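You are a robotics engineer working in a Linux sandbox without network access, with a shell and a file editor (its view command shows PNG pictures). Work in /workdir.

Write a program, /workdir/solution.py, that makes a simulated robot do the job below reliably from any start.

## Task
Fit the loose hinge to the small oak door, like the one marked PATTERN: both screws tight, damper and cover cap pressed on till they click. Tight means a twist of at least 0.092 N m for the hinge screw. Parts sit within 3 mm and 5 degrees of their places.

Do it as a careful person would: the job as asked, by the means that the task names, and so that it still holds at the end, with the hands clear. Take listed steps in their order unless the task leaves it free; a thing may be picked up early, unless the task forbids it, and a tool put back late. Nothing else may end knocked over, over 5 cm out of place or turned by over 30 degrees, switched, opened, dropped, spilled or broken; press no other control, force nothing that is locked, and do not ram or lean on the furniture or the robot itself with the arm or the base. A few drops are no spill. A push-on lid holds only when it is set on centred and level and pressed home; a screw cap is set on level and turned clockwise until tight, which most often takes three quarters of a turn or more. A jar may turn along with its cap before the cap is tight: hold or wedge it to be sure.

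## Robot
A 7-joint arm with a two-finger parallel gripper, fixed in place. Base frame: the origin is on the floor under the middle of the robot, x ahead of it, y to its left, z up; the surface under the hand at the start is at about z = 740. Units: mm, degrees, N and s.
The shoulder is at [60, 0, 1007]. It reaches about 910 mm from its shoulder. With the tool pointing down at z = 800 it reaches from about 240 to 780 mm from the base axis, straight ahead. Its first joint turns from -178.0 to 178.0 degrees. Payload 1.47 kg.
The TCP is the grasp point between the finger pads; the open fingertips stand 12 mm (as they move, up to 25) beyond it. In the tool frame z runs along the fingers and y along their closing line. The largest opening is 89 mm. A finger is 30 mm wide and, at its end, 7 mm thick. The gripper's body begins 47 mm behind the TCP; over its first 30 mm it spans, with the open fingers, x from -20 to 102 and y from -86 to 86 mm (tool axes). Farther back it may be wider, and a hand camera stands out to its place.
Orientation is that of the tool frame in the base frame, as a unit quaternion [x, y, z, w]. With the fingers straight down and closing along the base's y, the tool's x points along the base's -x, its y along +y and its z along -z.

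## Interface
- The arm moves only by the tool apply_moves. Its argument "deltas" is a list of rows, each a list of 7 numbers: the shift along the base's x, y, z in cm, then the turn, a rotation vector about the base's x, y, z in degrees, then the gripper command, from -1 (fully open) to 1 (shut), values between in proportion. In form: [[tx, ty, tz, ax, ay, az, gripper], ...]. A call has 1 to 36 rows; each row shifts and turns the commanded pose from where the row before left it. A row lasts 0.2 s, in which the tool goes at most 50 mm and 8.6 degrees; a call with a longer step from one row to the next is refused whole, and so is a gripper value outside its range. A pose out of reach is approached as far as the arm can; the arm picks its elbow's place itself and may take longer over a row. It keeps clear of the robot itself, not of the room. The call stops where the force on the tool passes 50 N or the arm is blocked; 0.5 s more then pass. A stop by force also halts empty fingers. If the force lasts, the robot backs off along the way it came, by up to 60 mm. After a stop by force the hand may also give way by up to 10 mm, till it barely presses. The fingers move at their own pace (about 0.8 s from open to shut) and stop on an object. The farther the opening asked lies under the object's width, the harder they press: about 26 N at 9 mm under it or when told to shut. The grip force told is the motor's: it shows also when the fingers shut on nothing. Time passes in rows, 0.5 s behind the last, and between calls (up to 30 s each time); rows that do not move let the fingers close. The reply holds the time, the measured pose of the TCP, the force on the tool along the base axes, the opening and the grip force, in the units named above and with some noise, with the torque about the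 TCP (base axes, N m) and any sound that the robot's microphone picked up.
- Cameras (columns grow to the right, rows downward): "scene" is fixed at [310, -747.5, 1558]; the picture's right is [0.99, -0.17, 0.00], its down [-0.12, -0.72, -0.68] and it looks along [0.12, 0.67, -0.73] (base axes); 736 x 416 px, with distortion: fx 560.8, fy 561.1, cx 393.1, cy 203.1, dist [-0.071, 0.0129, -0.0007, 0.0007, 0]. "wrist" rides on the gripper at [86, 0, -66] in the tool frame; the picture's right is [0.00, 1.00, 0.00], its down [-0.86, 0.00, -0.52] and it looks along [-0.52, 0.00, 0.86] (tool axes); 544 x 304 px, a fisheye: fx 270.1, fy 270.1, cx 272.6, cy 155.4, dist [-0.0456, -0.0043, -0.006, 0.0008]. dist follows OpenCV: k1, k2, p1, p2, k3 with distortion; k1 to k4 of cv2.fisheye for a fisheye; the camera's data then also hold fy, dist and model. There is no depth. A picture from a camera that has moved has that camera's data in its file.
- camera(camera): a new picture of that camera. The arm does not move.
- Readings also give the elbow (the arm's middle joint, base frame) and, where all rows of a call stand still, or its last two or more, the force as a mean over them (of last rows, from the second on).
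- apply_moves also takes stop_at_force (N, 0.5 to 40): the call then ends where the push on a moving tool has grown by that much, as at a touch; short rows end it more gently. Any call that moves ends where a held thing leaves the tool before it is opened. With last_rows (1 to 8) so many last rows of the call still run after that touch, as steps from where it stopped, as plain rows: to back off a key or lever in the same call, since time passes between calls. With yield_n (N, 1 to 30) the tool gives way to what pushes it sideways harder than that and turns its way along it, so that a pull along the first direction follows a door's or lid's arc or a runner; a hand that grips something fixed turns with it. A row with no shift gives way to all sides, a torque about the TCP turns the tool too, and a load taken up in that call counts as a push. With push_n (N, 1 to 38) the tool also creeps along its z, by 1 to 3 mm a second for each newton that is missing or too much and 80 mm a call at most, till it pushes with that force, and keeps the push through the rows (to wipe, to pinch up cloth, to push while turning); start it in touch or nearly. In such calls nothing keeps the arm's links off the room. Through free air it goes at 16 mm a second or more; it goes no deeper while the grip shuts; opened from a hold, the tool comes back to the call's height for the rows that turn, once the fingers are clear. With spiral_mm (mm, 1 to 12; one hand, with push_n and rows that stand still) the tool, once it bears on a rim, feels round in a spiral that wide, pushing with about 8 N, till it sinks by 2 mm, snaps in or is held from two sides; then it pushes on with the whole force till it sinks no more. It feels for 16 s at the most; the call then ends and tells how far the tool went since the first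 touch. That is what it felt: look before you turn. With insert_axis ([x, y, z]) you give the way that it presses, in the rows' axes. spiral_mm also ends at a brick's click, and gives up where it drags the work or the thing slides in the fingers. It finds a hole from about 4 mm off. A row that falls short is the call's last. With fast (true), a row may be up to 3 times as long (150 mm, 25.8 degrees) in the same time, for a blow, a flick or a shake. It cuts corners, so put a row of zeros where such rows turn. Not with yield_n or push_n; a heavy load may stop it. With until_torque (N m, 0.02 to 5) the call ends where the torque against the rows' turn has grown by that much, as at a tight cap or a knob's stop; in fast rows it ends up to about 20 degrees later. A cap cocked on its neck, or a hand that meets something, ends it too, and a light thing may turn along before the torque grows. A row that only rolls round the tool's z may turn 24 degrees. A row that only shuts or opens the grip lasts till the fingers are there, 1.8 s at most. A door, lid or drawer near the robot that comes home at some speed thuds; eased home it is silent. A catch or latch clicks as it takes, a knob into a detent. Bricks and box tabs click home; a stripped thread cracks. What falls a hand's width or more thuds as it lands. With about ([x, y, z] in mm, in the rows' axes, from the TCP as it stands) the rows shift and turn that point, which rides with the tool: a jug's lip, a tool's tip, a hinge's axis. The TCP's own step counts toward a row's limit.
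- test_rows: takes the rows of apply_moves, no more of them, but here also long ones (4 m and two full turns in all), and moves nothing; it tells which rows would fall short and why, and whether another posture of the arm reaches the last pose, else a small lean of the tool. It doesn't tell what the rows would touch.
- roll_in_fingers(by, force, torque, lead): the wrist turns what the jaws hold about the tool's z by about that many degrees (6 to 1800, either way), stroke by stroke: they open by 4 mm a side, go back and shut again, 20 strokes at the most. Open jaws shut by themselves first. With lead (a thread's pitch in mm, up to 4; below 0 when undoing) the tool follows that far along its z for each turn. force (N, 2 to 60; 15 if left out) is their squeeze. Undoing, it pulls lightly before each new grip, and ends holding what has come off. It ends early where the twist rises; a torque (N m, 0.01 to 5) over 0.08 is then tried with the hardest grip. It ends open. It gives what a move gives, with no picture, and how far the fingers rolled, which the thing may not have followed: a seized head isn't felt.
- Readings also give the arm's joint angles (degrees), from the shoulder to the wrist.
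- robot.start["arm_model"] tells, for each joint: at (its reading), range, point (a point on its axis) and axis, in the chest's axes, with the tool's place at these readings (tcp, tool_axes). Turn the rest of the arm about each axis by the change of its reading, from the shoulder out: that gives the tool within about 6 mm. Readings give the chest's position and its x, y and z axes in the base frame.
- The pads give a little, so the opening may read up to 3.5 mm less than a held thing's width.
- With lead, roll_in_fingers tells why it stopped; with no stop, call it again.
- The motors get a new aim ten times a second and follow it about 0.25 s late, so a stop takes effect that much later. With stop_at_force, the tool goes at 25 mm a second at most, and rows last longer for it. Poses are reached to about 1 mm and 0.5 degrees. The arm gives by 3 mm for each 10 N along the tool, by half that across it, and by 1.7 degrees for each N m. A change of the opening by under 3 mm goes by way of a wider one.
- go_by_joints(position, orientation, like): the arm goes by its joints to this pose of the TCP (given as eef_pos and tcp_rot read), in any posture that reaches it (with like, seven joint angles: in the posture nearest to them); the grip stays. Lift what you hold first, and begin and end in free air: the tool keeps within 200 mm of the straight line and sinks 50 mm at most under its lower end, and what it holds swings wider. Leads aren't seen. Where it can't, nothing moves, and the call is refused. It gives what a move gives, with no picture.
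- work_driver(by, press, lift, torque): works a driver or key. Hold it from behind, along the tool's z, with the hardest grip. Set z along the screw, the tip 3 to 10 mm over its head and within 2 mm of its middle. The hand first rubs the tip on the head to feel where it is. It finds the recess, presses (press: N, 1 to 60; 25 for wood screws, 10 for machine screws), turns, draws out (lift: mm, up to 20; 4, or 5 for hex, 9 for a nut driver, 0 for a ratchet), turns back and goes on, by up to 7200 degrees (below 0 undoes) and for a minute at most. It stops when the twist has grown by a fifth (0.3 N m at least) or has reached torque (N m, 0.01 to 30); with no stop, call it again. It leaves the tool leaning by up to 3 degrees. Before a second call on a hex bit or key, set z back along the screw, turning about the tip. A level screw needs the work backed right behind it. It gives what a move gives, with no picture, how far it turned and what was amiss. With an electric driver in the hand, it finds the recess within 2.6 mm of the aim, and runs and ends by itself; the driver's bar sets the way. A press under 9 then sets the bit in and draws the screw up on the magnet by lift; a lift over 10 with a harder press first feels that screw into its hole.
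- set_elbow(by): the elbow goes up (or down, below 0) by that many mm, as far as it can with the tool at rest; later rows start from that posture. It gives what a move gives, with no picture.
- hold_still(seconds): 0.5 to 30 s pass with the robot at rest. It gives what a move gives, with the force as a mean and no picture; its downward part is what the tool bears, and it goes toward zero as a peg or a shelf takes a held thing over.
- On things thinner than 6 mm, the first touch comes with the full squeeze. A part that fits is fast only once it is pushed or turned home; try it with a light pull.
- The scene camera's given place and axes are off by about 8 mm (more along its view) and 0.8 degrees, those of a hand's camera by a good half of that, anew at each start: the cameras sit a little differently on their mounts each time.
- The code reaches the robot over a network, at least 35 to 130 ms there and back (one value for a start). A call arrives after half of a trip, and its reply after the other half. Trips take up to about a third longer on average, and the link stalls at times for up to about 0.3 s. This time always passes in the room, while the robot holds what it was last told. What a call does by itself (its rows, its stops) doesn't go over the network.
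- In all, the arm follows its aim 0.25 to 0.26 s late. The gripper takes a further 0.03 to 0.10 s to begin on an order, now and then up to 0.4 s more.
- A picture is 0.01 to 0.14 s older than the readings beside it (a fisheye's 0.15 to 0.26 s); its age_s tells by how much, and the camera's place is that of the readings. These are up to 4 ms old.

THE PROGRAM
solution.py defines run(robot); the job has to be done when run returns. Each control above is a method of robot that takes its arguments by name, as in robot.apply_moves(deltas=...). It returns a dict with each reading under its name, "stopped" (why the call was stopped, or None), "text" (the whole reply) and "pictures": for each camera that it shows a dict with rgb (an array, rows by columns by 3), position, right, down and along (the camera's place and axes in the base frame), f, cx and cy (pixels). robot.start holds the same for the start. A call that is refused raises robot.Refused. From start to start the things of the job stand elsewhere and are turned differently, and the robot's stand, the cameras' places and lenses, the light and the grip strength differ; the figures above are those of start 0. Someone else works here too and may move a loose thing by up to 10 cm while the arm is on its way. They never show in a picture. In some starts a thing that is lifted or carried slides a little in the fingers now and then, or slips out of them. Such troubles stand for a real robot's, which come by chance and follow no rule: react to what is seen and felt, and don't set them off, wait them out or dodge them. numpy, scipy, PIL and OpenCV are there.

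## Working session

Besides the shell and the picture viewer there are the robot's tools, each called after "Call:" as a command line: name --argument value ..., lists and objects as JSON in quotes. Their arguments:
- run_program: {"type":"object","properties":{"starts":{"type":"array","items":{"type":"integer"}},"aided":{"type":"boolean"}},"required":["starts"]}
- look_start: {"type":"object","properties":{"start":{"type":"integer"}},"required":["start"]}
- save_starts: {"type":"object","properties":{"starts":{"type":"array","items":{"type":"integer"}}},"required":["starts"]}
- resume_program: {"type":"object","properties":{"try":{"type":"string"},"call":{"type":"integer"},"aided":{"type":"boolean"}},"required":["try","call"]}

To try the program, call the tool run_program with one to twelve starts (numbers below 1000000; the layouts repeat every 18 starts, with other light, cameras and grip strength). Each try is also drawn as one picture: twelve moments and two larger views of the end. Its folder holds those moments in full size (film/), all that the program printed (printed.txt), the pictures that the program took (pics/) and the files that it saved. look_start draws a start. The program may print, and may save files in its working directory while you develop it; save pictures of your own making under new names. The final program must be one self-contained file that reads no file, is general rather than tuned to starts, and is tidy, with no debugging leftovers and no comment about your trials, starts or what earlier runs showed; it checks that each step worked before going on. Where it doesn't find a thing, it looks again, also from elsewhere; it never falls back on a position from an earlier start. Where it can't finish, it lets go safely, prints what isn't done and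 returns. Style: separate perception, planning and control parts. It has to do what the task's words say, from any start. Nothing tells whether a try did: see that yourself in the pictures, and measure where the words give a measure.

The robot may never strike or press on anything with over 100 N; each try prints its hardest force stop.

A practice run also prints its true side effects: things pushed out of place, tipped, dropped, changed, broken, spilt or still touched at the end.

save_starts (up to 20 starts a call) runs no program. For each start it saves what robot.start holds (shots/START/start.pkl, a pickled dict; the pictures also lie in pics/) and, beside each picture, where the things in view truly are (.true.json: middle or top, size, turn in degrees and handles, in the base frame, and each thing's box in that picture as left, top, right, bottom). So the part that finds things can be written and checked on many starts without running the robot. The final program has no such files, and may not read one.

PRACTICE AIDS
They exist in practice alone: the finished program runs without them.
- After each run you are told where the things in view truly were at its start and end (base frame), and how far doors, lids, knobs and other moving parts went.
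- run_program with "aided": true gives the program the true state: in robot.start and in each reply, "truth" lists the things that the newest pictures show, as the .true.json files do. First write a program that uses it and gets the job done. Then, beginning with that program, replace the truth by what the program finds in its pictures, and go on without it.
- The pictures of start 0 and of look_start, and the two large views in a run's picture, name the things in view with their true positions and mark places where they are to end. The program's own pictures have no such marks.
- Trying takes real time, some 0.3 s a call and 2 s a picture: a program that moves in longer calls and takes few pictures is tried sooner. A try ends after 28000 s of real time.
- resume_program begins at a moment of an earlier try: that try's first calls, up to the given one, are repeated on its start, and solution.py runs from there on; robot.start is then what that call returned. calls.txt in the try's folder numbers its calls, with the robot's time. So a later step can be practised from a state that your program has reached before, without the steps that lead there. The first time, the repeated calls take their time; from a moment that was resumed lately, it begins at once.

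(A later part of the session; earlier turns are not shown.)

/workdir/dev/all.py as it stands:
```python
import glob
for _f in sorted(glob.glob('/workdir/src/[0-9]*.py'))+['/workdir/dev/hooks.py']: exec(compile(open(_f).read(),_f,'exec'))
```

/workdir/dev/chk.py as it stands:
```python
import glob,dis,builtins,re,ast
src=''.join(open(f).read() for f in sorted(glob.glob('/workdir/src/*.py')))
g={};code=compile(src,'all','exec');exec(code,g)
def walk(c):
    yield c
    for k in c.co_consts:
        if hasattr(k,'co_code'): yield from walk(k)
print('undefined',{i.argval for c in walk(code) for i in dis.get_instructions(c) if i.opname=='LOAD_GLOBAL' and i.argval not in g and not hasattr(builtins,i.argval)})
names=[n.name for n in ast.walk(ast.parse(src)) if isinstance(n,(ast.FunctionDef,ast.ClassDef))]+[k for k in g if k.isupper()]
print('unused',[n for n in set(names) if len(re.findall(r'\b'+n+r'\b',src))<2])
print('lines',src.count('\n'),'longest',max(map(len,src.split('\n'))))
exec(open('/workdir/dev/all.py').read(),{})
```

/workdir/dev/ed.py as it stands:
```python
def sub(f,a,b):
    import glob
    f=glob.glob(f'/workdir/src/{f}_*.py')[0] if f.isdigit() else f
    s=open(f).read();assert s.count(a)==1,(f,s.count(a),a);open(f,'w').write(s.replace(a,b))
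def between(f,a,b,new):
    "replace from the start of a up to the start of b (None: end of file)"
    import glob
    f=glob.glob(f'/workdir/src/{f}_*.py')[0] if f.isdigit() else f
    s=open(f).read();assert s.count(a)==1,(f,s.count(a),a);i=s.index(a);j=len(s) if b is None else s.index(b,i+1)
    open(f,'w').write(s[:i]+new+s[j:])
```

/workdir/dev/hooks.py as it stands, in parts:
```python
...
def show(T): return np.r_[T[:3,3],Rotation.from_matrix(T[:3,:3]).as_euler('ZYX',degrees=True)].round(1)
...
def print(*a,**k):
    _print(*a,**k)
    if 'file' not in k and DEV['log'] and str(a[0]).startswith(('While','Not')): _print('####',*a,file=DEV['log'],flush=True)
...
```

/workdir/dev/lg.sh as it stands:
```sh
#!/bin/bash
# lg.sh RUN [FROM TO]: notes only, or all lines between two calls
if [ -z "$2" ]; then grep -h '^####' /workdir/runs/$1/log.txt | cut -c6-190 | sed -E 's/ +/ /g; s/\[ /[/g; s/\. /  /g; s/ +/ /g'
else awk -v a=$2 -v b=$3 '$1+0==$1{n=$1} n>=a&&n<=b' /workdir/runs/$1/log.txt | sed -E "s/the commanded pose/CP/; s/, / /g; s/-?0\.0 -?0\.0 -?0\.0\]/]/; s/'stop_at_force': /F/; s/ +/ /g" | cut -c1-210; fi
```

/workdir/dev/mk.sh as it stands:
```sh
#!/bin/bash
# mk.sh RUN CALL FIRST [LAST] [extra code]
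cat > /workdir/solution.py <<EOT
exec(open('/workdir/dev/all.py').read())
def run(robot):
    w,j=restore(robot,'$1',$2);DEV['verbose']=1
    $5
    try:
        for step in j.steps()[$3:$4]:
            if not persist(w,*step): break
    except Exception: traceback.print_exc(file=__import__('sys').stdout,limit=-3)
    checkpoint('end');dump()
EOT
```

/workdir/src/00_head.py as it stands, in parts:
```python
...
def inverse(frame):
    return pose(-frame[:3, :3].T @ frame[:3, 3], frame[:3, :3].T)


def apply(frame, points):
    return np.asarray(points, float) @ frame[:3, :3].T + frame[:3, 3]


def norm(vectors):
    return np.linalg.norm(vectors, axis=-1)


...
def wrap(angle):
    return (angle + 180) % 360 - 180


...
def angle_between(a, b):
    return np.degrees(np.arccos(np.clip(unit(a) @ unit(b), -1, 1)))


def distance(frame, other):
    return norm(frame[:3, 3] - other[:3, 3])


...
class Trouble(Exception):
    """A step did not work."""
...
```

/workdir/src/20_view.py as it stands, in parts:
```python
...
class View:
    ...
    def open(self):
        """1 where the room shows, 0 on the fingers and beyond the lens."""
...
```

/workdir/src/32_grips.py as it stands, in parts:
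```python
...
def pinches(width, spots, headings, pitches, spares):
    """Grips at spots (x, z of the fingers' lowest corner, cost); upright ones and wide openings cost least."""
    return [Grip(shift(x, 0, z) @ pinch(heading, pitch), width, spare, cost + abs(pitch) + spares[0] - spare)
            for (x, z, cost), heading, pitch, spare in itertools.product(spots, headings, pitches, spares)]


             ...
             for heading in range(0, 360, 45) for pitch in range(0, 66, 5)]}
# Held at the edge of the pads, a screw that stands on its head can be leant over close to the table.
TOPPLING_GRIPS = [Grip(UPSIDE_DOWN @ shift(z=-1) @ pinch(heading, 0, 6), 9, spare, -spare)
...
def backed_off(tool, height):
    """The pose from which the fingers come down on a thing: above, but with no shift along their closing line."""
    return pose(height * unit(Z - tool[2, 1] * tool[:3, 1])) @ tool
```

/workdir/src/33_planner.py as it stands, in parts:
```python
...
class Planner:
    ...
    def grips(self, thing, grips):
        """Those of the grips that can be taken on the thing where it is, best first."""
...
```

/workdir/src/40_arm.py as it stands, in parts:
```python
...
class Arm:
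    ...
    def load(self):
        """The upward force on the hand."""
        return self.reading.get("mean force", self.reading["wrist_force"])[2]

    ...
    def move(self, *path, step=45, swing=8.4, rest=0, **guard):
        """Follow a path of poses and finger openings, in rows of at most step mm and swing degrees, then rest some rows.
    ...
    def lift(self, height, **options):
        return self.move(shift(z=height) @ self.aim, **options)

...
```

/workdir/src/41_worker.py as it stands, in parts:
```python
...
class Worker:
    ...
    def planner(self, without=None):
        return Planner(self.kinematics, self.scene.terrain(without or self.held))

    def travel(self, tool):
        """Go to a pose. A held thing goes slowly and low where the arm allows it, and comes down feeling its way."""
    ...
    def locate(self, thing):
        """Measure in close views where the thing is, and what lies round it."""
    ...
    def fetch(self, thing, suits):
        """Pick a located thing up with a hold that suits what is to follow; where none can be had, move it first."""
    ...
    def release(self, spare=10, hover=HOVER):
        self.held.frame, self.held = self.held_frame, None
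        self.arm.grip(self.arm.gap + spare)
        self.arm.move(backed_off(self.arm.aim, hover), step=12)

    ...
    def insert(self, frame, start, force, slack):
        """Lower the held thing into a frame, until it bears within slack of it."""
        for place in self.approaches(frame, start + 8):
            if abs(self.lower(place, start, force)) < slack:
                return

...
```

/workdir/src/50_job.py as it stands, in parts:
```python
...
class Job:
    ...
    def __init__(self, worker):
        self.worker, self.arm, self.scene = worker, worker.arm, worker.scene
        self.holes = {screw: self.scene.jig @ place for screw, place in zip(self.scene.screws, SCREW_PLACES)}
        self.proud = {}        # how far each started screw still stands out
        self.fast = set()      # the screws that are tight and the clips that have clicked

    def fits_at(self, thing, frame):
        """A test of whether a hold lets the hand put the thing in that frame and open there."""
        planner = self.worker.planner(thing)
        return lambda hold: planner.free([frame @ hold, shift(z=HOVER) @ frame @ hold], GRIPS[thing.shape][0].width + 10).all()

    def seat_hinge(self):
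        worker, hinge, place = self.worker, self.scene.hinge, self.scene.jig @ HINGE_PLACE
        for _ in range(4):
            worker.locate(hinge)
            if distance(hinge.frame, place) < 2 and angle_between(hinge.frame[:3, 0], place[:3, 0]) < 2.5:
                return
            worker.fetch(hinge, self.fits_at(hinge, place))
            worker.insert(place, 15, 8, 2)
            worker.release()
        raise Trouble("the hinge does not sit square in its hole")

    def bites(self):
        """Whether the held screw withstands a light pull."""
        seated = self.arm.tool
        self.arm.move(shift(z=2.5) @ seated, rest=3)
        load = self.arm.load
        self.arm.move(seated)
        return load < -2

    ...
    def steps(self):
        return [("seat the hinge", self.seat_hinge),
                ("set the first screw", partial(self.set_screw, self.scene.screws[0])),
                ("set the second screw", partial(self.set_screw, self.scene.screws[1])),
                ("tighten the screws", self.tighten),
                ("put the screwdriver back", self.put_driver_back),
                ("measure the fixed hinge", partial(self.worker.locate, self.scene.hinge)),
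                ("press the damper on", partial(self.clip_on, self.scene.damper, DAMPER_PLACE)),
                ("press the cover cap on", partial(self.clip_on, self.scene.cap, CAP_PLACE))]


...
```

View /workdir/pics/m.png

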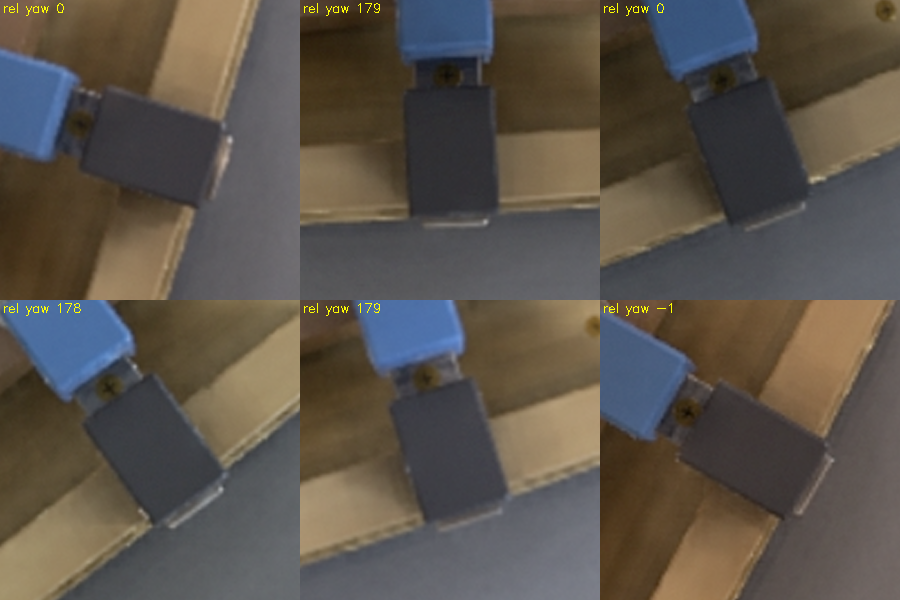

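```bash
cd /workdir && cat > dev/t43.py <<'E'
import sys,glob,pickle,re
exec(open('/workdir/dev/all.py').read())
for r in sorted(glob.glob('/workdir/runs/'+sys.argv[1])):
    pics=pickle.load(open(r+'/pics.pkl','rb'));J=pickle.load(open(r+'/cal.pkl','rb'))[0];ev=[]
    jy=round(show(J)[3]/45)*45
    for l in open(r+'/log.txt'):
        m=re.match(r'#### \[(\d+)\] (== (\w+ \w+ \w+)|tight)',l)
        if m: ev.append((int(m[1]),'|'+(m[3] or 'T').split()[-1][:5]))
        m=re.match(r'#### \[(\d+)\] examine hinge at \[-3\d.*?\] [\d.]+ \[ *(\S+)',l)
        if m: ev.append((int(m[1])+.5,'(%s)'%m[2]))
    for p in pics:
        for t in p['truth'] or []:
            if t['name']=='loose cup hinge':
                c=apply(inverse(J),t['centre'])
                if norm(c-(-36,0,36))<5: ev.append((p['call'],'%d'%wrap(t['yaw']-jy+90)))
    ev=[e for _,e in sorted(ev)]
    print(r.split('/')[-1],*[k for k,_ in itertools.groupby(ev)])
E
python3 dev/t43.py '052_*'; python3 dev/t43.py '04[34]_*'
```

```text
052_start67 |hinge 0 (0.2) |first 0 (0.2) 0 |secon 0 |screw 0 |T 0 |T |screw 0 |fixed 0 (-0.6) |dampe 0 |cover 0 |1098
052_start68 |hinge 0 (0.) |first 0 (-0.) 0 |secon -1 |screw 0 |T 0 |T |screw 0 |fixed 0 (-0.3) |dampe 0 |cover 0 |911
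052_start69 |hinge 0 (-0.) |first 0 (0.) 0 |secon 2 |screw -1 |T -1 |T |screw -1 |fixed -1 (-0.6) |dampe -1 0 |cover 0 |801
052_start70 |hinge 0 (-0.2) |first 0 (-0.1) 0 |secon 0 |screw 0 |T 0 |T |screw 0 |fixed 0 (-0.6) |dampe 0 |cover 0 |822
052_start71 |hinge 0 (0.1) |first 0 (0.1) 0 |secon 0 |screw -2 |T -2 |T |screw -2 |fixed -2 (-1.7) |dampe -2 |cover -2 |784
052_start72 |hinge 0 (0.3) |first 0 (0.1) 0 (0.2) 0 |secon 0 |screw -2 |T -2 |T |screw -2 |fixed -2 (-1.8) |dampe -2 |cover -2 |887
052_start73 |hinge 0 (0.1) |first 0 (0.1) 0 |secon 0 |screw -2 |T -2 |T |screw -2 |fixed -2 (-1.9) |dampe -2 |cover -2 |896
052_start75 |hinge 0 (0.3) |first 0 (0.2) 0 |secon -3 |screw -2 |T -2 |T |screw -2 |fixed -2 (-2.1) |dampe -2 |cover -2 |900
052_start76 |hinge (81.3) (81.6) (83.) (82.9) 0 (-0.2) |first 0 (-0.1) 0 |secon 0 |screw -2 |T -2 |T |screw -2 |fixed -2 (-2.) |dampe -2 |cover -2 |856
052_start77 |hinge (90.9) 0 (-0.1) |first 0 (-0.1) 0 |secon 0 |screw -1 |T -1 |T |screw -1 |fixed -1 (-1.2) |dampe -1 |cover -1 |820
052_start78 |hinge 0 (0.3) |first 0 (0.2) 0 |secon 0 |screw -1 |T -1 |T |screw -1 |fixed -1 (-1.3) |dampe -1 |cover -1 |720
052_start79 |hinge 0 (-0.4) |first 0 (-0.4) 0 |secon -3 |screw -1 |T -1 |T |screw -1 |fixed -1 (-0.7) |dampe -1 |cover -1 |1656
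043_start43 |hinge 0 (0.1) |first 0 |secon 0 |screw 0 |T 0 |T |screw 0 |fixed 0 (-0.1) |dampe 0 |cover 0 |926
043_start44 |hinge 0 (-0.1) |first 0 |secon -1 |screw -1 |T -1 |T |screw -1 |fixed -1 (-0.8) |dampe -1 |cover -1 |764
043_start45 |hinge 0 (0.3) |first 0 |secon -1 |screw -1 |T -1 |T |screw -1 |fixed -1 (-1.4) |dampe -1 |cover -1 |829
043_start46 |hinge 0 (-0.4) |first 0 |secon 0 |screw -2 |T -2 |T |screw -2 |fixed -2 (-2.1) |dampe -2 |cover -2 |1164
043_start47 |hinge 0 (-0.1) |first 0 |secon 0 |screw -1 |T -1 |T |screw -1 |fixed -1 (-1.3) |dampe -1 |cover -1 |834
043_start48 |hinge 0 (0.2) |first 0 |secon 0 |screw 0 |T 0 |T |screw 0 |fixed 0 (-0.4) |dampe 0 |cover 0 |723
043_start49 |hinge 0 (-0.) |first 0 |secon 0 |screw 0 |T 0 |T |screw 0 |fixed 0 (-0.) |dampe 0 |cover 0 |799
043_start50 |hinge 0 (-0.1) |first 0 |secon 0 |screw -2 |T -2 |T |screw -2 |fixed -2 (-1.9) |dampe -2 |cover -2 |794
043_start51 |hinge 0 (-0.3) |first 0 |secon 2 |screw -1 |T -1 |T |screw -1 |fixed -1 (-1.) |dampe -1 |cover -1 |754
043_start52 |hinge 0 (-0.3) |first 0 |secon 0 |screw 0 |T 0 |T |screw 0 |fixed 0 (-0.4) |dampe 0 |cover 0 |711
043_start53 |hinge 0 (0.3) |first 0 |secon 0 |screw -1 |T -1 |T |screw -1 |fixed -1 (-0.6) |dampe -1 |cover -1 |725
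043_start54 |hinge 0 (-0.2) |first 0 |secon -1 |screw -2 |T -2 |T |screw -2 |fixed -2 (-1.8) |dampe -2 |cover -2 |1029
044_start55 |hinge 0 (0.3) |first 0 |secon 0 |screw -1 |T -1 |T |screw -1 |fixed -1 (-0.8) |dampe -1 |cover -1 |807
044_start57 |hinge 0 (0.1) |first 0 |secon 1 |screw 1 |T 1 |T |screw 1 |fixed 1 (1.) |dampe 1 |cover 1 |2046
044_start58 |hinge (81.3) 0 (0.) |first 0 |secon 0 |screw -2 |T -2 |T |screw -2 |fixed -2 (-2.1) |dampe -2 |cover -2 |774
044_start59 |hinge (91.1) 0 (0.1) |first 0 |secon 0 |screw -1 |T -1 |T |screw -1 |fixed -1 (-1.2) |dampe -1 |cover -1 |725
044_start60 |hinge 0 (-0.2) |first 0 |secon 0 |screw 0 |T 0 |T |screw -1 |fixed -1 (-0.4) |dampe -1 |cover -1 |742
044_start61 |hinge (9.8) 0 (-0.) |first 0 |secon 0 |screw 0 |T 0 |T |screw 0 |fixed 0 (-0.4) |dampe 0 |cover 0 |1158
044_start62 |hinge 0 (0.1) |first 0 |secon -1 |screw -2 |T -2 |T |screw -2 |fixed -2 (-1.8) |dampe -2 |cover -2 |771
044_start63 |hinge 0 (0.1) |first 0 |secon 0 |screw -2 |T -2 |T |screw -2 |fixed -2 (-2.1) |dampe -2 |cover -2 |906
044_start64 |hinge 0 (-0.2) |first 0 |secon 0 |5733
044_start65 |hinge 0 (0.1) |first 0 |secon 0 |screw -2 |T -2 |T |screw -2 |fixed -2 (-2.) |dampe -2 |cover -2 |792
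044_start66 |hinge 0 (-0.5) |first 0 |secon -3 |screw -2 |T -2 |T |screw -2 |fixed -2 (-2.2) |dampe -2 |cover -2 |775
044_start74 |hinge 0 (0.1) |first 0 |secon 0 |screw -2 |T -2 |T |screw -2 |fixed -2 (-2.) |dampe -2 |cover -2 |987
```

Call:
look_start --start 76

```text
clock: 0.0
eef_pos: [416.8, -279.8, 1090.6]
tcp_rot: [0.0, 1.0, 0.0, 0.0]
wrist_force: [-0.2, 0.5, 0.2]
torque: [0.01, 0.03, 0.01]
finger_gap: 88.9
grasp_force: 0.1
joint angles: [-34.9, -4.8, -3.0, 101.9, -0.3, 82.8, 142.1]
elbow: [79.5, -16.4, 1304.8]
chest position: [-0.1, -0.3, 1007.0]
chest axes: [[1.0, 0.0, 0.0], [0.0, 1.0, 0.0], [0.0, 0.0, 1.0]]
pictures: runs/053_start76/pics/000_scene.png, runs/053_start76/pics/000_wrist.png
```

View /workdir/runs/052_start76/film.png

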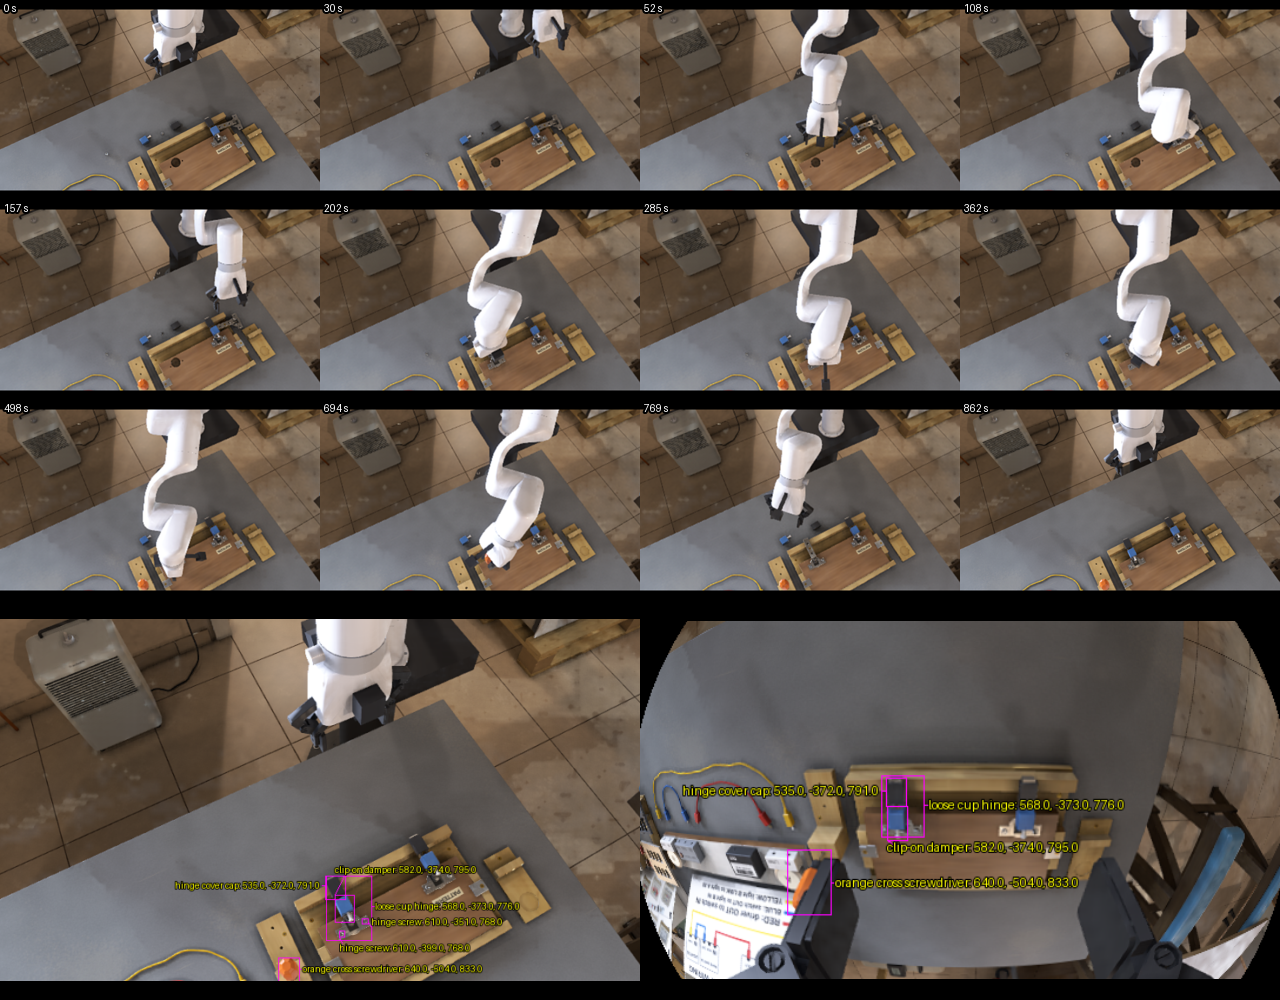

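```bash
cd /workdir && cp -r src src_old6 && python3 - <<'E'
import sys;sys.path.insert(0,'dev')
from ed import *
between('50','    def seat_hinge(self):','    def bites','''    def hinge_sits(self, skew):
        """Whether the hinge is seen to be in its hole, and less than skew out of square."""
        self.worker.locate(self.scene.hinge)
        frame = self.scene.hinge.frame
        return distance(frame, self.cup) < 2 and angle_between(frame[:3, 0], self.cup[:3, 0]) < skew

    def seat_hinge(self):
        worker, hinge = self.worker, self.scene.hinge
        for _ in range(4):
            if self.hinge_sits(2.5):
                return
            worker.fetch(hinge, self.fits_at(hinge, self.cup))
            worker.insert(self.cup, 15, 8, 2)
            worker.release()
        raise Trouble("the hinge does not sit square in its hole")

    def square_hinge(self):
        """Setting the screws turns the hinge within their play; fingers that close on its arm turn it back."""
        arm, hinge = self.arm, self.scene.hinge
        for grip in itertools.islice(self.worker.planner(hinge).grips(replace(hinge, frame=self.cup), SQUARING_GRIPS), 3):
            if self.hinge_sits(1):
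                return
            tool, opening = self.cup @ grip.hold, grip.width + grip.spare
            arm.grip(opening)
            self.worker.travel(backed_off(tool, HOVER))
            if arm.move(tool, step=4, stop_at_force=6):
                arm.move(0, opening)
            arm.lift(HOVER, step=12)

    def check_hinge(self):
        if not self.hinge_sits(4):
            raise Trouble("the hinge does not sit square in its hole")

''')
sub('50','''        self.holes = {''','''        self.cup = self.scene.jig @ HINGE_PLACE
        self.holes = {''')
sub('50','''                ("tighten the screws"''','''                ("square the hinge", self.square_hinge),
                ("tighten the screws"''')
sub('50','''("measure the fixed hinge", partial(self.worker.locate, self.scene.hinge))''','''("check the fixed hinge", self.check_hinge)''')
sub('32','''# Held at the edge of the pads''','''SQUARING_GRIPS = pinches(18, [(-72, 12, 0)], (0, 180), PITCHES, (16,))
# Held at the edge of the pads''')
E
python3 dev/chk.py; ls runs/052_start76/*.pkl runs/052_start75/*.pkl; dev/lg.sh 052_start75 | grep ==
```

```text
undefined set()
unused []
lines 1897 longest 134
runs/052_start75/cal.pkl
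runs/052_start75/pics.pkl
runs/052_start75/state_150.pkl
runs/052_start75/state_209.pkl
runs/052_start75/state_298.pkl
runs/052_start75/state_318.pkl
runs/052_start75/state_328.pkl
runs/052_start75/state_360.pkl
runs/052_start75/state_398.pkl
runs/052_start75/state_44.pkl
runs/052_start75/state_79.pkl
runs/052_start76/cal.pkl
runs/052_start76/pics.pkl
runs/052_start76/state_152.pkl
runs/052_start76/state_213.pkl
runs/052_start76/state_268.pkl
runs/052_start76/state_350.pkl
runs/052_start76/state_370.pkl
runs/052_start76/state_382.pkl
runs/052_start76/state_414.pkl
runs/052_start76/state_45.pkl
runs/052_start76/state_450.pkl
[44] == seat the hinge clock 83.0 real 193
[79] == set the first screw clock 136.3 real 240
[150] == set the second screw clock 311.9 real 346
[209] == tighten the screws clock 508.1 real 467
[298] == put the screwdriver back clock 750.7 real 640
[318] == measure the fixed hinge clock 783.9 real 663
[328] == press the damper on clock 794.8 real 671
[360] == press the cover cap on clock 845.0 real 702
[398] == withdraw clock 900.7 real 733
```

```bash
cd /workdir && dev/mk.sh 052_start75 209 3 7
```

```text
(no output)
```

Call:
resume_program --try "052_start75" --call 209 --aided true

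```text
start 75: the program ran to its end; ended at 792 s after 132 calls; force stops 0; side effects: none; picture: runs/054_start75/film.png
truly, at the start (base frame, mm): loose cup hinge middle [435.0, 267.0, 751.0], turned -104.0 degrees; clip-on damper middle [266.0, 617.0, 750.0], turned -149.0 degrees; hinge cover cap middle [566.0, 266.0, 746.0], turned 137.0 degrees
truly, at the end (base frame, mm): loose cup hinge middle [675.0, 368.0, 776.0], turned 0.0 degrees; hinge screw middle [651.0, 411.0, 768.0], turned -78.0 degrees; hinge screw middle [699.0, 411.0, 768.0], turned -99.0 degrees; clip-on damper middle [266.0, 617.0, 750.0], turned -149.0 degrees; hinge cover cap middle [566.0, 266.0, 746.0], turned 137.0 degrees; orange cross screwdriver middle [806.0, 440.0, 833.0], turned 90.0 degrees; yellow plug middle [891.0, 412.0, 746.0], turned -86.0 degrees; red plug middle [950.0, 413.0, 746.0], turned -45.0 degrees; red link lead middle [1062.0, 355.0, 743.0]
[209] == square the hinge clock 508.1 real 206
[220] examine hinge at [-35.  -0.  36.] 1.96 [-2.1 -0.2  0.1] mid [-35.6   0.8  36.2] true [-36.3   1.4  36.2] yaw -92 tilt 0
[235] examine hinge at [-36.   1.  36.] 1.98 [-0.  -0.1  0. ] mid [-35.4  -0.3  36.6] true [-36.3   0.4  36.2] yaw -90 tilt 0
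[236] == tighten the screws clock 545.2 real 227
[245] examine screwdriver at [  36. -130.   93.] 1.61 [23.1 -0.9 -0.3] mid [  34.5 -129.9   93. ] true [  34.7 -129.6   93.2] yaw 0 tilt 1
[245] grip screwdriver (array([  0. ,   7.1, 137.1, -90. , -45. ,   0. ]), 27, 18, 70)
[251] shows screwdriver True 0.78 mid [  34.5 -129.9   93. ] true [  34.7 -129.6   93.2] yaw 0 tilt 1
[259] shows screwdriver True 0.60 mid [  6.1  24.6 134.8] true [  5.7  24.4 135.2] yaw 57 tilt 0
[261] lower screwdriver 2.2 [ 0.01 -0.19] 
[265] lower screwdriver 1.9 [ 0.36 -0.65] 
[269] lower screwdriver 1.8 [ 0.35 -0.73] 
[273] lower screwdriver 1.4 [ 0.46 -0.98] 
[277] lower screwdriver 1.0 [ 0.39 -0.2 ] 
[279] tight
[283] shows screwdriver True 0.66 mid [  6.5 -24.5 134.9] true [  6.7 -24.6 134.2] yaw 55 tilt 1
[285] lower screwdriver 4.7 [ 0.55 -0.09] 
[289] lower screwdriver 3.9 [ 0.31 -0.36] 
[293] lower screwdriver 3.4 [ 0.61 -0.83] 
[297] lower screwdriver 4.3 [ 0.38 -0.8 ] 
[301] lower screwdriver 3.8 [ 0.48 -0.98] 
[305] lower screwdriver 3.7 [ 0.23 -0.64] 
[309] lower screwdriver 2.1 [ 0.55 -0.28] 
[311] tight
[311] == put the screwdriver back clock 746.4 real 367
[314] shows screwdriver True 0.79 mid [  36.  -129.6  161.8] true [  35.7 -128.6  160.2] yaw 0 tilt 0
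[316] lower screwdriver 2.2 [0.28 0.71] 
[330] examine screwdriver at [  36. -130.   95.] 1.66 [22.1 -0.5  1.3] mid [  35.5 -131.3   93. ] true [  35.7 -130.6   93.2] yaw 0 tilt 1
[331] == check the fixed hinge clock 779.5 real 387
[340] examine hinge at [-35.  -0.  37.] 1.98 [-0.1 -0.1  0.1] mid [-35.4  -0.3  36.4] true [-36.3   0.4  36.2] yaw -90 tilt 0
[341] == end clock 792.2 real 395
```

```bash
cd /workdir && dev/lg.sh 054_start75 | grep -v lower; dev/lg.sh 054_start75 217 228; dev/mk.sh 052_start76 268 3 7
```

```text
[209] == square the hinge clock 508.1 real 206
[220] examine hinge at [-35 -0 36.] 1.96 [-2.1 -0.2 0.1] mid [-35.6 0.8 36.2] true [-36.3 1.4 36.2] yaw -92 tilt 0
[235] examine hinge at [-36 1 36.] 1.98 [-0 -0.1 0 ] mid [-35.4 -0.3 36.6] true [-36.3 0.4 36.2] yaw -90 tilt 0
[236] == tighten the screws clock 545.2 real 227
[245] examine screwdriver at [36 -130 93.] 1.61 [23.1 -0.9 -0.3] mid [34.5 -129.9 93 ] true [34.7 -129.6 93.2] yaw 0 tilt 1
[245] grip screwdriver (array([0 , 7.1, 137.1, -90 , -45 , 0 ]), 27, 18, 70)
[251] shows screwdriver True 0.78 mid [34.5 -129.9 93 ] true [34.7 -129.6 93.2] yaw 0 tilt 1
[259] shows screwdriver True 0.60 mid [6.1 24.6 134.8] true [5.7 24.4 135.2] yaw 57 tilt 0
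[279] tight
[283] shows screwdriver True 0.66 mid [6.5 -24.5 134.9] true [6.7 -24.6 134.2] yaw 55 tilt 1
[311] tight
[311] == put the screwdriver back clock 746.4 real 367
[314] shows screwdriver True 0.79 mid [36 -129.6 161.8] true [35.7 -128.6 160.2] yaw 0 tilt 0
[330] examine screwdriver at [36 -130 95.] 1.66 [22.1 -0.5 1.3] mid [35.5 -131.3 93 ] true [35.7 -130.6 93.2] yaw 0 tilt 1
[331] == check the fixed hinge clock 779.5 real 387
[340] examine hinge at [-35 -0 37.] 1.98 [-0.1 -0.1 0.1] mid [-35.4 -0.3 36.4] true [-36.3 0.4 36.2] yaw -90 tilt 0
[341] == end clock 792.2 real 395
218 521.2 go_by 1 [0 0 0 0 0 0] -> [-55.9 33.5 121.6] hd -59 F [0.3 -0.5 0.4] Mz -0.01 gap 88.7 q [32 31 -1 106 2 12 -2] 
219 522.0 apply 1 [0.0 0.0 0.0 ] -> [-56.0 33.1 121.7] hd -59 F [0.11 -0.34 0.2] Mz -0.03 gap 88.7 q [32 31 -1 106 2 12 -2] 
#### [220] examine hinge at [-35. -0. 36.] 1.96 [-2.1 -0.2 0.1] mid [-35.6 0.8 36.2] true [-36.3 1.4 36.2] yaw -92 tilt 0
221 524.6 apply 1 [0.0 0.0 0.0 ] -> [-56.0 33.1 121.6] hd -59 F [0.01 0.04 -0.14] Mz 0.01 gap 34.1 q [32 31 -1 106 2 12 -2] 
222 526.7 go_by 1 [0 0 0 0 0 0] -> [-72.3 0.5 100.4] hd 0 F [-0.6 -0.2 0.7] Mz -0.01 gap 34.1 q [29 57 0 52 0 71 -62] 
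223 528.9 apply 8 [0.0 0.0 -32.0 ] {F6} -> [-72.3 0.6 68.5] hd 0 F [0.9 1.0 0.3] Mz 0.03 gap 34.1 q [28 58 0 54 0 67 -62] 
224 530.5 apply 2 [0.0 0.0 0.0 ] -> [-72.2 0.5 68.7] hd 0 F [0.18 -0.1 0.12] Mz -0.01 gap 34.4 q [28 58 0 54 0 67 -62] 
225 531.8 apply 3 [0.0 0.0 32.0 ] -> [-71.2 0.1 101.1] hd 0 F [0.0 0.3 -0.7] Mz -0.02 gap 34.4 q [28 57 0 52 0 72 -62] 
226 534.1 go_by 1 [0 0 0 0 0 0] -> [-16.2 14.4 126.8] hd -16 F [0.4 0.2 0.1] Mz 0.0 gap 34.4 q [36 54 0 53 -12 68 -34] 
227 536.3 apply 1 [0.0 0.0 0.0 ] -> [-16.1 14.6 126.6] hd -16 F [-0.03 0.16 -0.11] Mz -0.01 gap 88.5 q [36 54 0 53 -12 68 -34] 
228 537.1 apply 1 [0.0 0.0 0.0 ] -> [-16.1 14.6 126.6] hd -16 F [0.35 -0.09 0.0] Mz 0.01 gap 88.5 q [36 54 0 53 -12 68 -34] 
```

Call:
resume_program --try "052_start76" --call 268 --aided true

```text
start 76: the program ran to its end; ended at 789 s after 136 calls; force stops 0; side effects: none; picture: runs/055_start76/film.png
truly, at the start (base frame, mm): loose cup hinge middle [569.0, -128.0, 754.0], turned -9.0 degrees; hinge screw middle [480.0, -367.0, 748.0], turned 34.0 degrees; hinge screw middle [455.0, -589.0, 748.0], turned -38.0 degrees; clip-on damper middle [471.0, -433.0, 750.0], turned 8.0 degrees; hinge cover cap middle [473.0, -306.0, 746.0], turned -176.0 degrees; orange cross screwdriver middle [639.0, -505.0, 833.0], turned 0.0 degrees
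truly, at the end (base frame, mm): loose cup hinge middle [568.0, -375.0, 776.0], turned -90.0 degrees; hinge screw middle [611.0, -351.0, 768.0], turned 41.0 degrees; hinge screw middle [611.0, -399.0, 768.0], turned -60.0 degrees; clip-on damper middle [471.0, -433.0, 750.0], turned 8.0 degrees; hinge cover cap middle [473.0, -306.0, 746.0], turned -176.0 degrees; orange cross screwdriver middle [641.0, -506.0, 833.0], turned 0.0 degrees; yellow plug middle [612.0, -591.0, 746.0], turned -176.0 degrees; red plug middle [613.0, -650.0, 746.0], turned -135.0 degrees; red link lead middle [555.0, -762.0, 743.0]
[268] == square the hinge clock 513.4 real 215
[281] examine hinge at [-36.  -0.  36.] 1.91 [-2.  -0.   0.4] mid [-35.5   1.9  36.1] true [-36.5   2.5  36. ] yaw -92 tilt 0
[296] examine hinge at [-36.   2.  36.] 1.75 [ 0.4 -0.2  0.5] mid [-35.3  -0.4  35.9] true [-36.5   0.5  36. ] yaw -90 tilt 0
[297] == tighten the screws clock 551.7 real 235
[308] examine screwdriver at [  36. -130.   93.] 1.63 [23.1 -1.  -0.2] mid [  34.5 -130.1   93. ] true [  34.6 -129.5   93. ] yaw 0 tilt 1
[308] grip screwdriver (array([ -2.4,   2.4, 139.4, -45. , -20. ,  -0. ]), 27, 18, 20)
[313] shows screwdriver True 0.66 mid [  34.5 -130.1   93. ] true [  34.6 -129.5   93. ] yaw 0 tilt 1
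[321] shows screwdriver True 0.38 mid [  6.4  23.1 134.4] true [  6.4  23.5 134. ] yaw 35 tilt 0
[323] lower screwdriver 3.5 [ 0.1  -0.44] 
[327] lower screwdriver 2.4 [ 0.41 -0.37] 
[331] lower screwdriver 1.8 [ 1.09 -0.9 ] 
[335] lower screwdriver 1.4 [ 0.86 -0.77] 
[339] lower screwdriver 0.9 [ 1.46 -1.04] 
[343] lower screwdriver 1.5 [ 1.44 -0.94] 
[345] tight
[348] shows screwdriver True 0.40 mid [  5.8 -24.2 135.3] true [  5.5 -24.5 135. ] yaw 31 tilt 1
[350] lower screwdriver 4.5 [-0.71 -0.27] 
[354] lower screwdriver 3.7 [ 0.56 -0.65] 
[358] lower screwdriver 1.6 [0.23 0.16] 
[362] lower screwdriver 1.1 [ 0.44 -0.23] 
[366] lower screwdriver 0.6 [ 0.58 -0.23] 
[370] lower screwdriver 0.6 [ 0.74 -0.32] 
[372] tight
[372] == put the screwdriver back clock 747.0 real 357
[375] shows screwdriver True 0.80 mid [  35.1 -127.9  161.1] true [  34.6 -127.5  161. ] yaw 0 tilt 0
[377] lower screwdriver 0.4 [ 0.26 -0.34] 
[393] examine screwdriver at [  36. -130.   93.] 1.59 [22.5  1.   0.8] mid [  36.9 -130.5   93. ] true [  36.6 -130.4   93. ] yaw 0 tilt 1
[394] == check the fixed hinge clock 778.7 real 376
[403] examine hinge at [-35.  -0.  36.] 1.83 [ 0.5  0.1 -0.1] mid [-35.2  -0.5  35.9] true [-36.5   0.5  36. ] yaw -90 tilt 0
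[404] == end clock 789.2 real 383
```

```bash
cd /workdir && grep -l crack runs/*/log.txt | head; dev/lg.sh 052_start76 | sed -n 1,26p; echo; dev/lg.sh 052_start79 | grep -v 'lower screwdriver' | sed -n 14,110p
```

```text
[45] == seat the hinge clock 78.2 real 104
[58] examine hinge at [-36 248 15.] 2.00 [81.3 -4.7 0.3] mid [-35.7 248.2 14.2] true [-35.7 247.5 14 ] yaw -9 tilt 5
[58] grip hinge None
[58] grip hinge None
[58] grip hinge (array([-40.7, -5.8, 43.2, -150.8, 32 , 3.3]), 18, 16, 94)
While trying to seat the hinge: the fingers did not get down to the hinge.
[82] examine hinge at [-36 248 14.] 2.00 [81.6 -4.6 0.2] mid [-35.4 248.1 14.4] true [-35.7 247.5 14 ] yaw -8 tilt 5
[82] grip hinge None
[82] grip hinge None
[82] grip hinge (array([-41.2, -12.6, 44 , 28.9, -37 , 7.8]), 18, 16, 118)
[88] shows hinge True 1.21 mid [-35.4 248.1 14.4] true [-35.7 247.5 14 ] yaw -8 tilt 5
While trying to seat the hinge: the fingers did not get hold of the hinge.
[107] examine hinge at [-35 248 14.] 1.93 [83 -5.3 -0.1] mid [-38.9 250.4 13.9] true [-38.8 250.5 14 ] yaw -7 tilt 5
[107] grip hinge None
[123] examine hinge at [-37 265 14.] 2.04 [82.9 -4.8 0.3] mid [-36.7 274.3 14.3] true [-36.8 273.5 14 ] yaw -7 tilt 5
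[123] grip hinge (array([-35., 0., 31., 180., 0., 0.]), 18, 16, 4)
[128] shows hinge True 1.01 mid [-36.7 274.3 14.3] true [-36.8 273.5 14 ] yaw -7 tilt 5
[134] shows hinge True 0.96 mid [-34.7 -0.6 59.2] true [-35.5 -0.5 60 ] yaw -90 tilt 1
[136] lower hinge 9.2 [0.13 0.21] 
[138] lower hinge -0.2 [-0.36 0.15] 
[151] examine hinge at [-36 0 36.] 1.98 [-0.2 0 0.2] mid [-35.9 0 35.8] true [-36.5 0.5 36 ] yaw -90 tilt 0
[152] == set the first screw clock 234.8 real 259
[163] examine hinge at [-36 0 36.] 1.96 [-0.1 0.2 0.4] mid [-36 -0 36.1] true [-36.5 0.5 36 ] yaw -90 tilt 0
[172] examine screw at [-126 7 8.] 2.38 [3 0 0.] mid [-125.5 7.1 8.3] true [-124.6 8.4 8 ] yaw 34 tilt 0
[172] grip screw (array([5.8, -1.6, 18.5, -15 , 0 , -0 ]), 9, 12, -10)
[177] shows screw True 0.41 mid [-125.5 7.1 8.3] true [-124.6 8.4 8 ] yaw 34 tilt 0

[127] examine screw at [-120 6 4.] 1.66 [86.1 80 -0 ] mid [-119.5 5.4 3.9] true [-119.3 7.4 2.9] yaw 173 tilt 79
[127] grip screw None
[127] grip screw None
[127] grip screw (array([-19 , 4.8, 10 , -111.3, 64.1, 66.6]), 13, 12, 60)
[133] shows screw True 0.35 mid [-119.5 5.4 3.9] true [-119.3 7.4 2.9] yaw 173 tilt 79
[140] lower screw 1.2 [-1.24 0.56] 
[152] examine screw at [-139 -147 5.] 1.51 [120.1 80 -0 ] mid [-141.7 -149.7 3.9] true [-141.1 -147.7 2.9] yaw -144 tilt 79
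[152] grip screw None
[152] grip screw None
[152] grip screw (array([-21.2, -0 , -2.8, -180 , 80 , 0 ]), 9, 12, 37)
[158] shows screw False 0.13 mid [-141.7 -149.7 3.9] true [-141.1 -147.7 2.9] yaw -144 tilt 79
[168] examine screw at [-142 -150 4.] 1.65 [130.1 80 -0 ] mid [-140.6 -148.7 3.9] true [-141.1 -147.7 2.9] yaw -144 tilt 79
[177] lower screw 0.4 [-0.39 0.12] 
[189] examine screw at [-139 -146 4.] 1.55 [6.1 0 180 ] mid [-147 -144.3 8.3] true [-141.2 -145.7 2.9] yaw -135 tilt 79
[189] grip screw None
[189] grip screw (array([6.4, 6.4, -24 , 45 , 0 , 180 ]), 9, 12, -12)
[195] shows screw True 0.20 mid [-147 -144.3 8.3] true [-141.2 -145.7 2.9] yaw -135 tilt 79
[217] examine screw at [-141 -121 10.] 1.67 [163.1 80 0 ] mid [-126.7 -128.9 3.9] true [-128.2 -129.7 2.9] yaw -127 tilt 79
[217] grip screw None
[217] grip screw None
[217] grip screw (array([-21.2, 0.3, -2.8, 163.2, 79.6, -16.5]), 9, 12, 37)
[223] shows screw True 0.24 mid [-126.7 -128.9 3.9] true [-128.2 -129.7 2.9] yaw -127 tilt 79
[230] lower screw -0.2 [0.07 0.45] 
[242] examine screw at [-139 -147 4.] 1.63 [136.1 80 0 ] mid [-140.2 -148.1 3.9] true [-140.1 -146.7 2.9] yaw -139 tilt 79
[242] grip screw (array([-18.6, -0 , 15.3, 180 , 20 , -0 ]), 9, 12, 60)
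[246] shows screw True 0.31 mid [-140.2 -148.1 3.9] true [-140.1 -146.7 2.9] yaw -139 tilt 79
[251] REFUSED go_by_joints it found no way there; nothing moved
[255] shows screw True 0.36 mid [5.2 24.6 51 ] true [5.6 24.5 51.9] yaw 33 tilt 1
[257] lower screw -0.0 [-0.4 0.34] 
[260] bites True
[263] finger pitch 0 stroke 135
[278] proud 3.7
[285] proud 1.3
[285] == set the second screw clock 482.4 real 440
[296] examine screw at [140 -119 8.] 2.10 [-2.9 0 0 ] mid [140.7 -119.3 8.3] true [140.8 -118.3 7.9] yaw -177 tilt 0
[296] grip screw (array([5.8, -1.6, 18.5, -15 , 0 , -0 ]), 9, 12, -10)
[300] shows screw True 0.62 mid [140.7 -119.3 8.3] true [140.8 -118.3 7.9] yaw -177 tilt 0
While trying to set the second screw: it slipped out of the fingers.
[323] examine screw at [82 -51 35.] none true [119.8 -83.3 2.9] yaw -140 tilt 79
[337] cands screw 1.15 [120 -84 4.] 0.99 [6 -29 34.] 0.53 [-59 289 4.] 0.51 [-27 249 16.]
[351] examine screw at [120 -84 4.] 2.20 [-86.9 80 0 ] mid [119.6 -83.7 3.9] true [119.8 -83.3 2.9] yaw -140 tilt 79
[351] grip screw None
[351] grip screw None
[351] grip screw (array([-18.9, -0.4, 10.4, -16.8, -79.6, 16.5]), 9, 12, 44)
[357] shows screw True 0.57 mid [119.6 -83.7 3.9] true [119.8 -83.3 2.9] yaw -140 tilt 79
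[365] lower screw -0.1 [0.05 0.22] 
[377] examine screw at [-139 -170 4.] 1.57 [113.1 80 0 ] mid [-139.6 -170.9 3.9] true [-139.1 -169.7 2.9] yaw 56 tilt 79
[377] grip screw None
[377] grip screw None
[377] grip screw (array([-21.2, 0.3, -2.8, 163.2, 79.6, -16.5]), 9, 12, 37)
[383] shows screw True 0.31 mid [-139.6 -170.9 3.9] true [-139.1 -169.7 2.9] yaw 56 tilt 79
[390] lower screw -0.1 [-0.01 -0.52] 
[402] examine screw at [-139 -170 4.] 1.43 [143.1 80 0 ] mid [-138.9 -170.3 3.9] true [-139.1 -169.7 2.9] yaw 87 tilt 79
[402] grip screw (array([-18.6, -0 , 15.3, 180 , 20 , -0 ]), 9, 12, 60)
[406] shows screw True 0.37 mid [-138.9 -170.3 3.9] true [-139.1 -169.7 2.9] yaw 87 tilt 79
[416] shows screw False 0.13 mid [6 -23.6 50.7] true [5.7 -23.5 51.9] yaw -174 tilt 2
[420] hold screw change [2.2 -0.5 0.7 -0 0 -0 ] mid [76.7 -3.3 62.6] true [78.7 -3.4 62.9] yaw -174 tilt 2
[424] lower screw 2.6 [-1.44 0.27] 
[426] lower screw 2.4 [-1.14 0.44] 
[429] lower screw 2.4 [-0.53 0.19] 
[432] lower screw 2.6 [-0.53 -0.19] 
[435] lower screw 2.7 [-0.18 -0.06] 
[438] lower screw 2.5 [-0.25 0.11] 
[441] lower screw 0.3 [0.38 -0.08] 
[444] bites True
[447] finger pitch 0 stroke 112
[465] proud 3.6
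[472] proud 2.2
[472] == tighten the screws clock 823.0 real 645
[483] examine screwdriver at [36 -130 93.] 1.62 [21.9 -0.9 -0.3] mid [34.6 -130.1 93 ] true [34.8 -129.5 92.9] yaw 0 tilt 1
[483] grip screwdriver (array([0., 0., 140., -45., 0., -0.]), 27, 18, 0)
[488] shows screwdriver True 0.78 mid [34.6 -130.1 93 ] true [34.8 -129.5 92.9] yaw 0 tilt 1
[496] shows screwdriver True 0.67 mid [6.7 24.6 136.3] true [6.6 24.5 135.9] yaw 57 tilt 1
[516] tight
[519] shows screwdriver True 0.68 mid [6.1 -24.9 135.3] true [5.7 -24.5 130.9] yaw 51 tilt 0
[537] hold screwdriver change [-0.8 0.1 -4.5 -0 0 0 ] mid [77.5 -4.7 137.8] true [77.7 -3.4 138.9] yaw 51 tilt 0
[572] tight
[572] == put the screwdriver back clock 1044.5 real 786
[575] shows screwdriver True 0.77 mid [35.3 -131.1 159.3] true [35.8 -130.5 155.9] yaw 0 tilt 1
[593] examine screwdriver at [36 -130 96.] 1.58 [21.3 0.9 0.4] mid [36.5 -130 93 ] true [36.8 -129.5 92.9] yaw 0 tilt 1
[594] == measure the fixed hinge clock 1076.7 real 805
[603] examine hinge at [-35 -0 36.] 1.83 [-0.7 -0.1 -0.2] mid [-35.2 0.5 36.1] true [-36.3 1.5 35.9] yaw -91 tilt 0
[604] == press the damper on clock 1088.4 real 813
[613] examine damper at [-106 60 10.] 1.36 [-55.1 0 0 ] mid [-105.5 59.7 10.2] true [-105.4 60.4 9.9] yaw -143 tilt 0
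[613] grip damper None
[613] grip damper None
[613] grip damper (array([-13.6, -6.4, 27.5, 25.2, 0 , -0 ]), 33, 12, 144)
[618] shows damper True 0.51 mid [-105.5 59.7 10.2] true [-105.4 60.4 9.9] yaw -143 tilt 0
[624] lower damper -0.3 [0.52 0.84] 
[636] examine damper at [-165 -170 10.] 1.51 [103.5 0 0 ] mid [-164.9 -165.8 10.2] true [-164.1 -165.7 9.9] yaw 13 tilt 0
[636] grip damper (array([0., 0., 28., 180., 0., 0.]), 24, 16, 0)
[640] shows damper True 0.82 mid [-164.9 -165.8 10.2] true [-164.1 -165.7 9.9] yaw 13 tilt 0
While trying to press the damper on: it slipped out of the fingers.
[657] examine damper at [-56 -39 17.] none true [-129.2 -99.7 9.9] yaw -67 tilt 180
[669] cands damper 1.40 [-130 -100 10.] 0.84 [-39 208 24.] 0.58 [-26 251 24.]
[678] examine damper at [-130 -100 10.] 1.53 [-156.8 0 180 ] mid [-129.9 -100.1 10.1] true [-129.2 -99.7 9.9] yaw -67 tilt 180
[678] grip damper None
```

```bash
cd /workdir && dev/lg.sh 052_start79 | sed -n 1,14p; cat > dev/t44.py <<'E'
import sys,glob,pickle,re
exec(open('/workdir/dev/all.py').read())
# every change of a thing's true place, by call
for r in sorted(glob.glob('/workdir/runs/'+sys.argv[1])):
    pics=pickle.load(open(r+'/pics.pkl','rb'));J=pickle.load(open(r+'/cal.pkl','rb'))[0];seen={}
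    for p in pics:
        for t in p['truth'] or []:
            if sys.argv[2] not in t['name']: continue
            c=apply(inverse(J),t['centre']);L=seen.setdefault(t['name'],[])
            m=[e for e in L if norm(e[0]-c)<3]
            if m: m[0][2]=p['call']
            else: L.append([c,p['call'],p['call'],t.get('tilt')])
    for n,L in seen.items(): print(r.split('/')[-1],n,*['%s@%d-%d'%(e[0].round().astype(int).tolist(),e[1],e[2]) for e in L if e[0][2]<20][:8])
E
python3 dev/t44.py '052_*' 'hinge screw' | sed 's/, / /g'
```

```text
[45] == seat the hinge clock 78.9 real 109
[54] examine hinge at [206 314 11.] 1.89 [134.7 -14.2 0.5] mid [205.4 313.6 10.7] true [206.3 313.8 10.9] yaw 45 tilt 14
[54] grip hinge (array([-32.2, 0 , 34.6, 0 , 20 , -0 ]), 18, 16, 24)
[58] shows hinge True 1.09 mid [205.4 313.6 10.7] true [206.3 313.8 10.9] yaw 45 tilt 14
[64] shows hinge True 0.91 mid [-34.5 1.5 60 ] true [-34.3 1.5 59.9] yaw -90 tilt 1
[66] lower hinge 10.0 [0.26 0.35] 
[68] lower hinge 9.4 [-0.47 0.48] 
[71] lower hinge -0.1 [0.07 -0.17] 
[87] examine hinge at [-36 0 36.] 1.85 [-0.4 -0 0.3] mid [-35.6 -0 36 ] true [-36.3 0.5 35.9] yaw -90 tilt 0
[88] == set the first screw clock 143.5 real 174
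[97] examine hinge at [-36 -0 36.] 1.94 [-0.4 0.1 -0 ] mid [-35.3 -0.1 35.9] true [-36.3 0.5 35.9] yaw -90 tilt 0
[106] examine screw at [-124 -75 8.] none true [-119.3 7.4 2.9] yaw 173 tilt 79
[118] cands screw 1.74 [-120 6 4.] 0.90 [0 -23 34.] 0.85 [-3 17 34.] 0.83 [-14 263 4.]
[127] examine screw at [-120 6 4.] 1.66 [86.1 80 -0 ] mid [-119.5 5.4 3.9] true [-119.3 7.4 2.9] yaw 173 tilt 79
052_start67 hinge screw [-150 -151 8]@4-256 [-123 149 8]@4-203 [-189 -120 3]@282-294 [-188 -122 8]@309-319 [-182 -106 8]@342-352
052_start68 hinge screw [-119 15 8]@1-104 [-196 -108 8]@1-152 [-280 -67 3]@156-204 [-285 -74 3]@217-229 [-286 -74 8]@242-252
052_start69 hinge screw [-178 -51 8]@1-166 [-198 125 8]@1-114
052_start70 hinge screw [-138 -184 8]@1-162 [192 -37 8]@1-101
052_start71 hinge screw [-119 -203 8]@1-155 [-92 -205 8]@1-103
052_start72 hinge screw [-162 76 8]@1-124 [-152 -2 8]@1-271 [-132 148 3]@128-192 [-140 117 3]@205-217
052_start73 hinge screw [-155 -160 8]@1-196 [-119 -8 8]@4-144
052_start75 hinge screw [-143 33 8]@7-103 [-210 -48 8]@7-165
052_start76 hinge screw [-125 8 8]@1-177 [-149 -214 8]@1-229
052_start77 hinge screw [-135 -236 8]@1-109 [-102 -207 8]@1-200 [-45 -252 3]@112-145
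052_start78 hinge screw [-149 -139 8]@1-158 [55 -237 8]@1-106
052_start79 hinge screw [-123 -74 8]@1-100 [141 -118 8]@1-300 [-119 7 3]@103-133 [-141 -148 3]@146-246 [-128 -130 3]@211-223 [120 -83 3]@313-357 [-139 -170 3]@371-406
```

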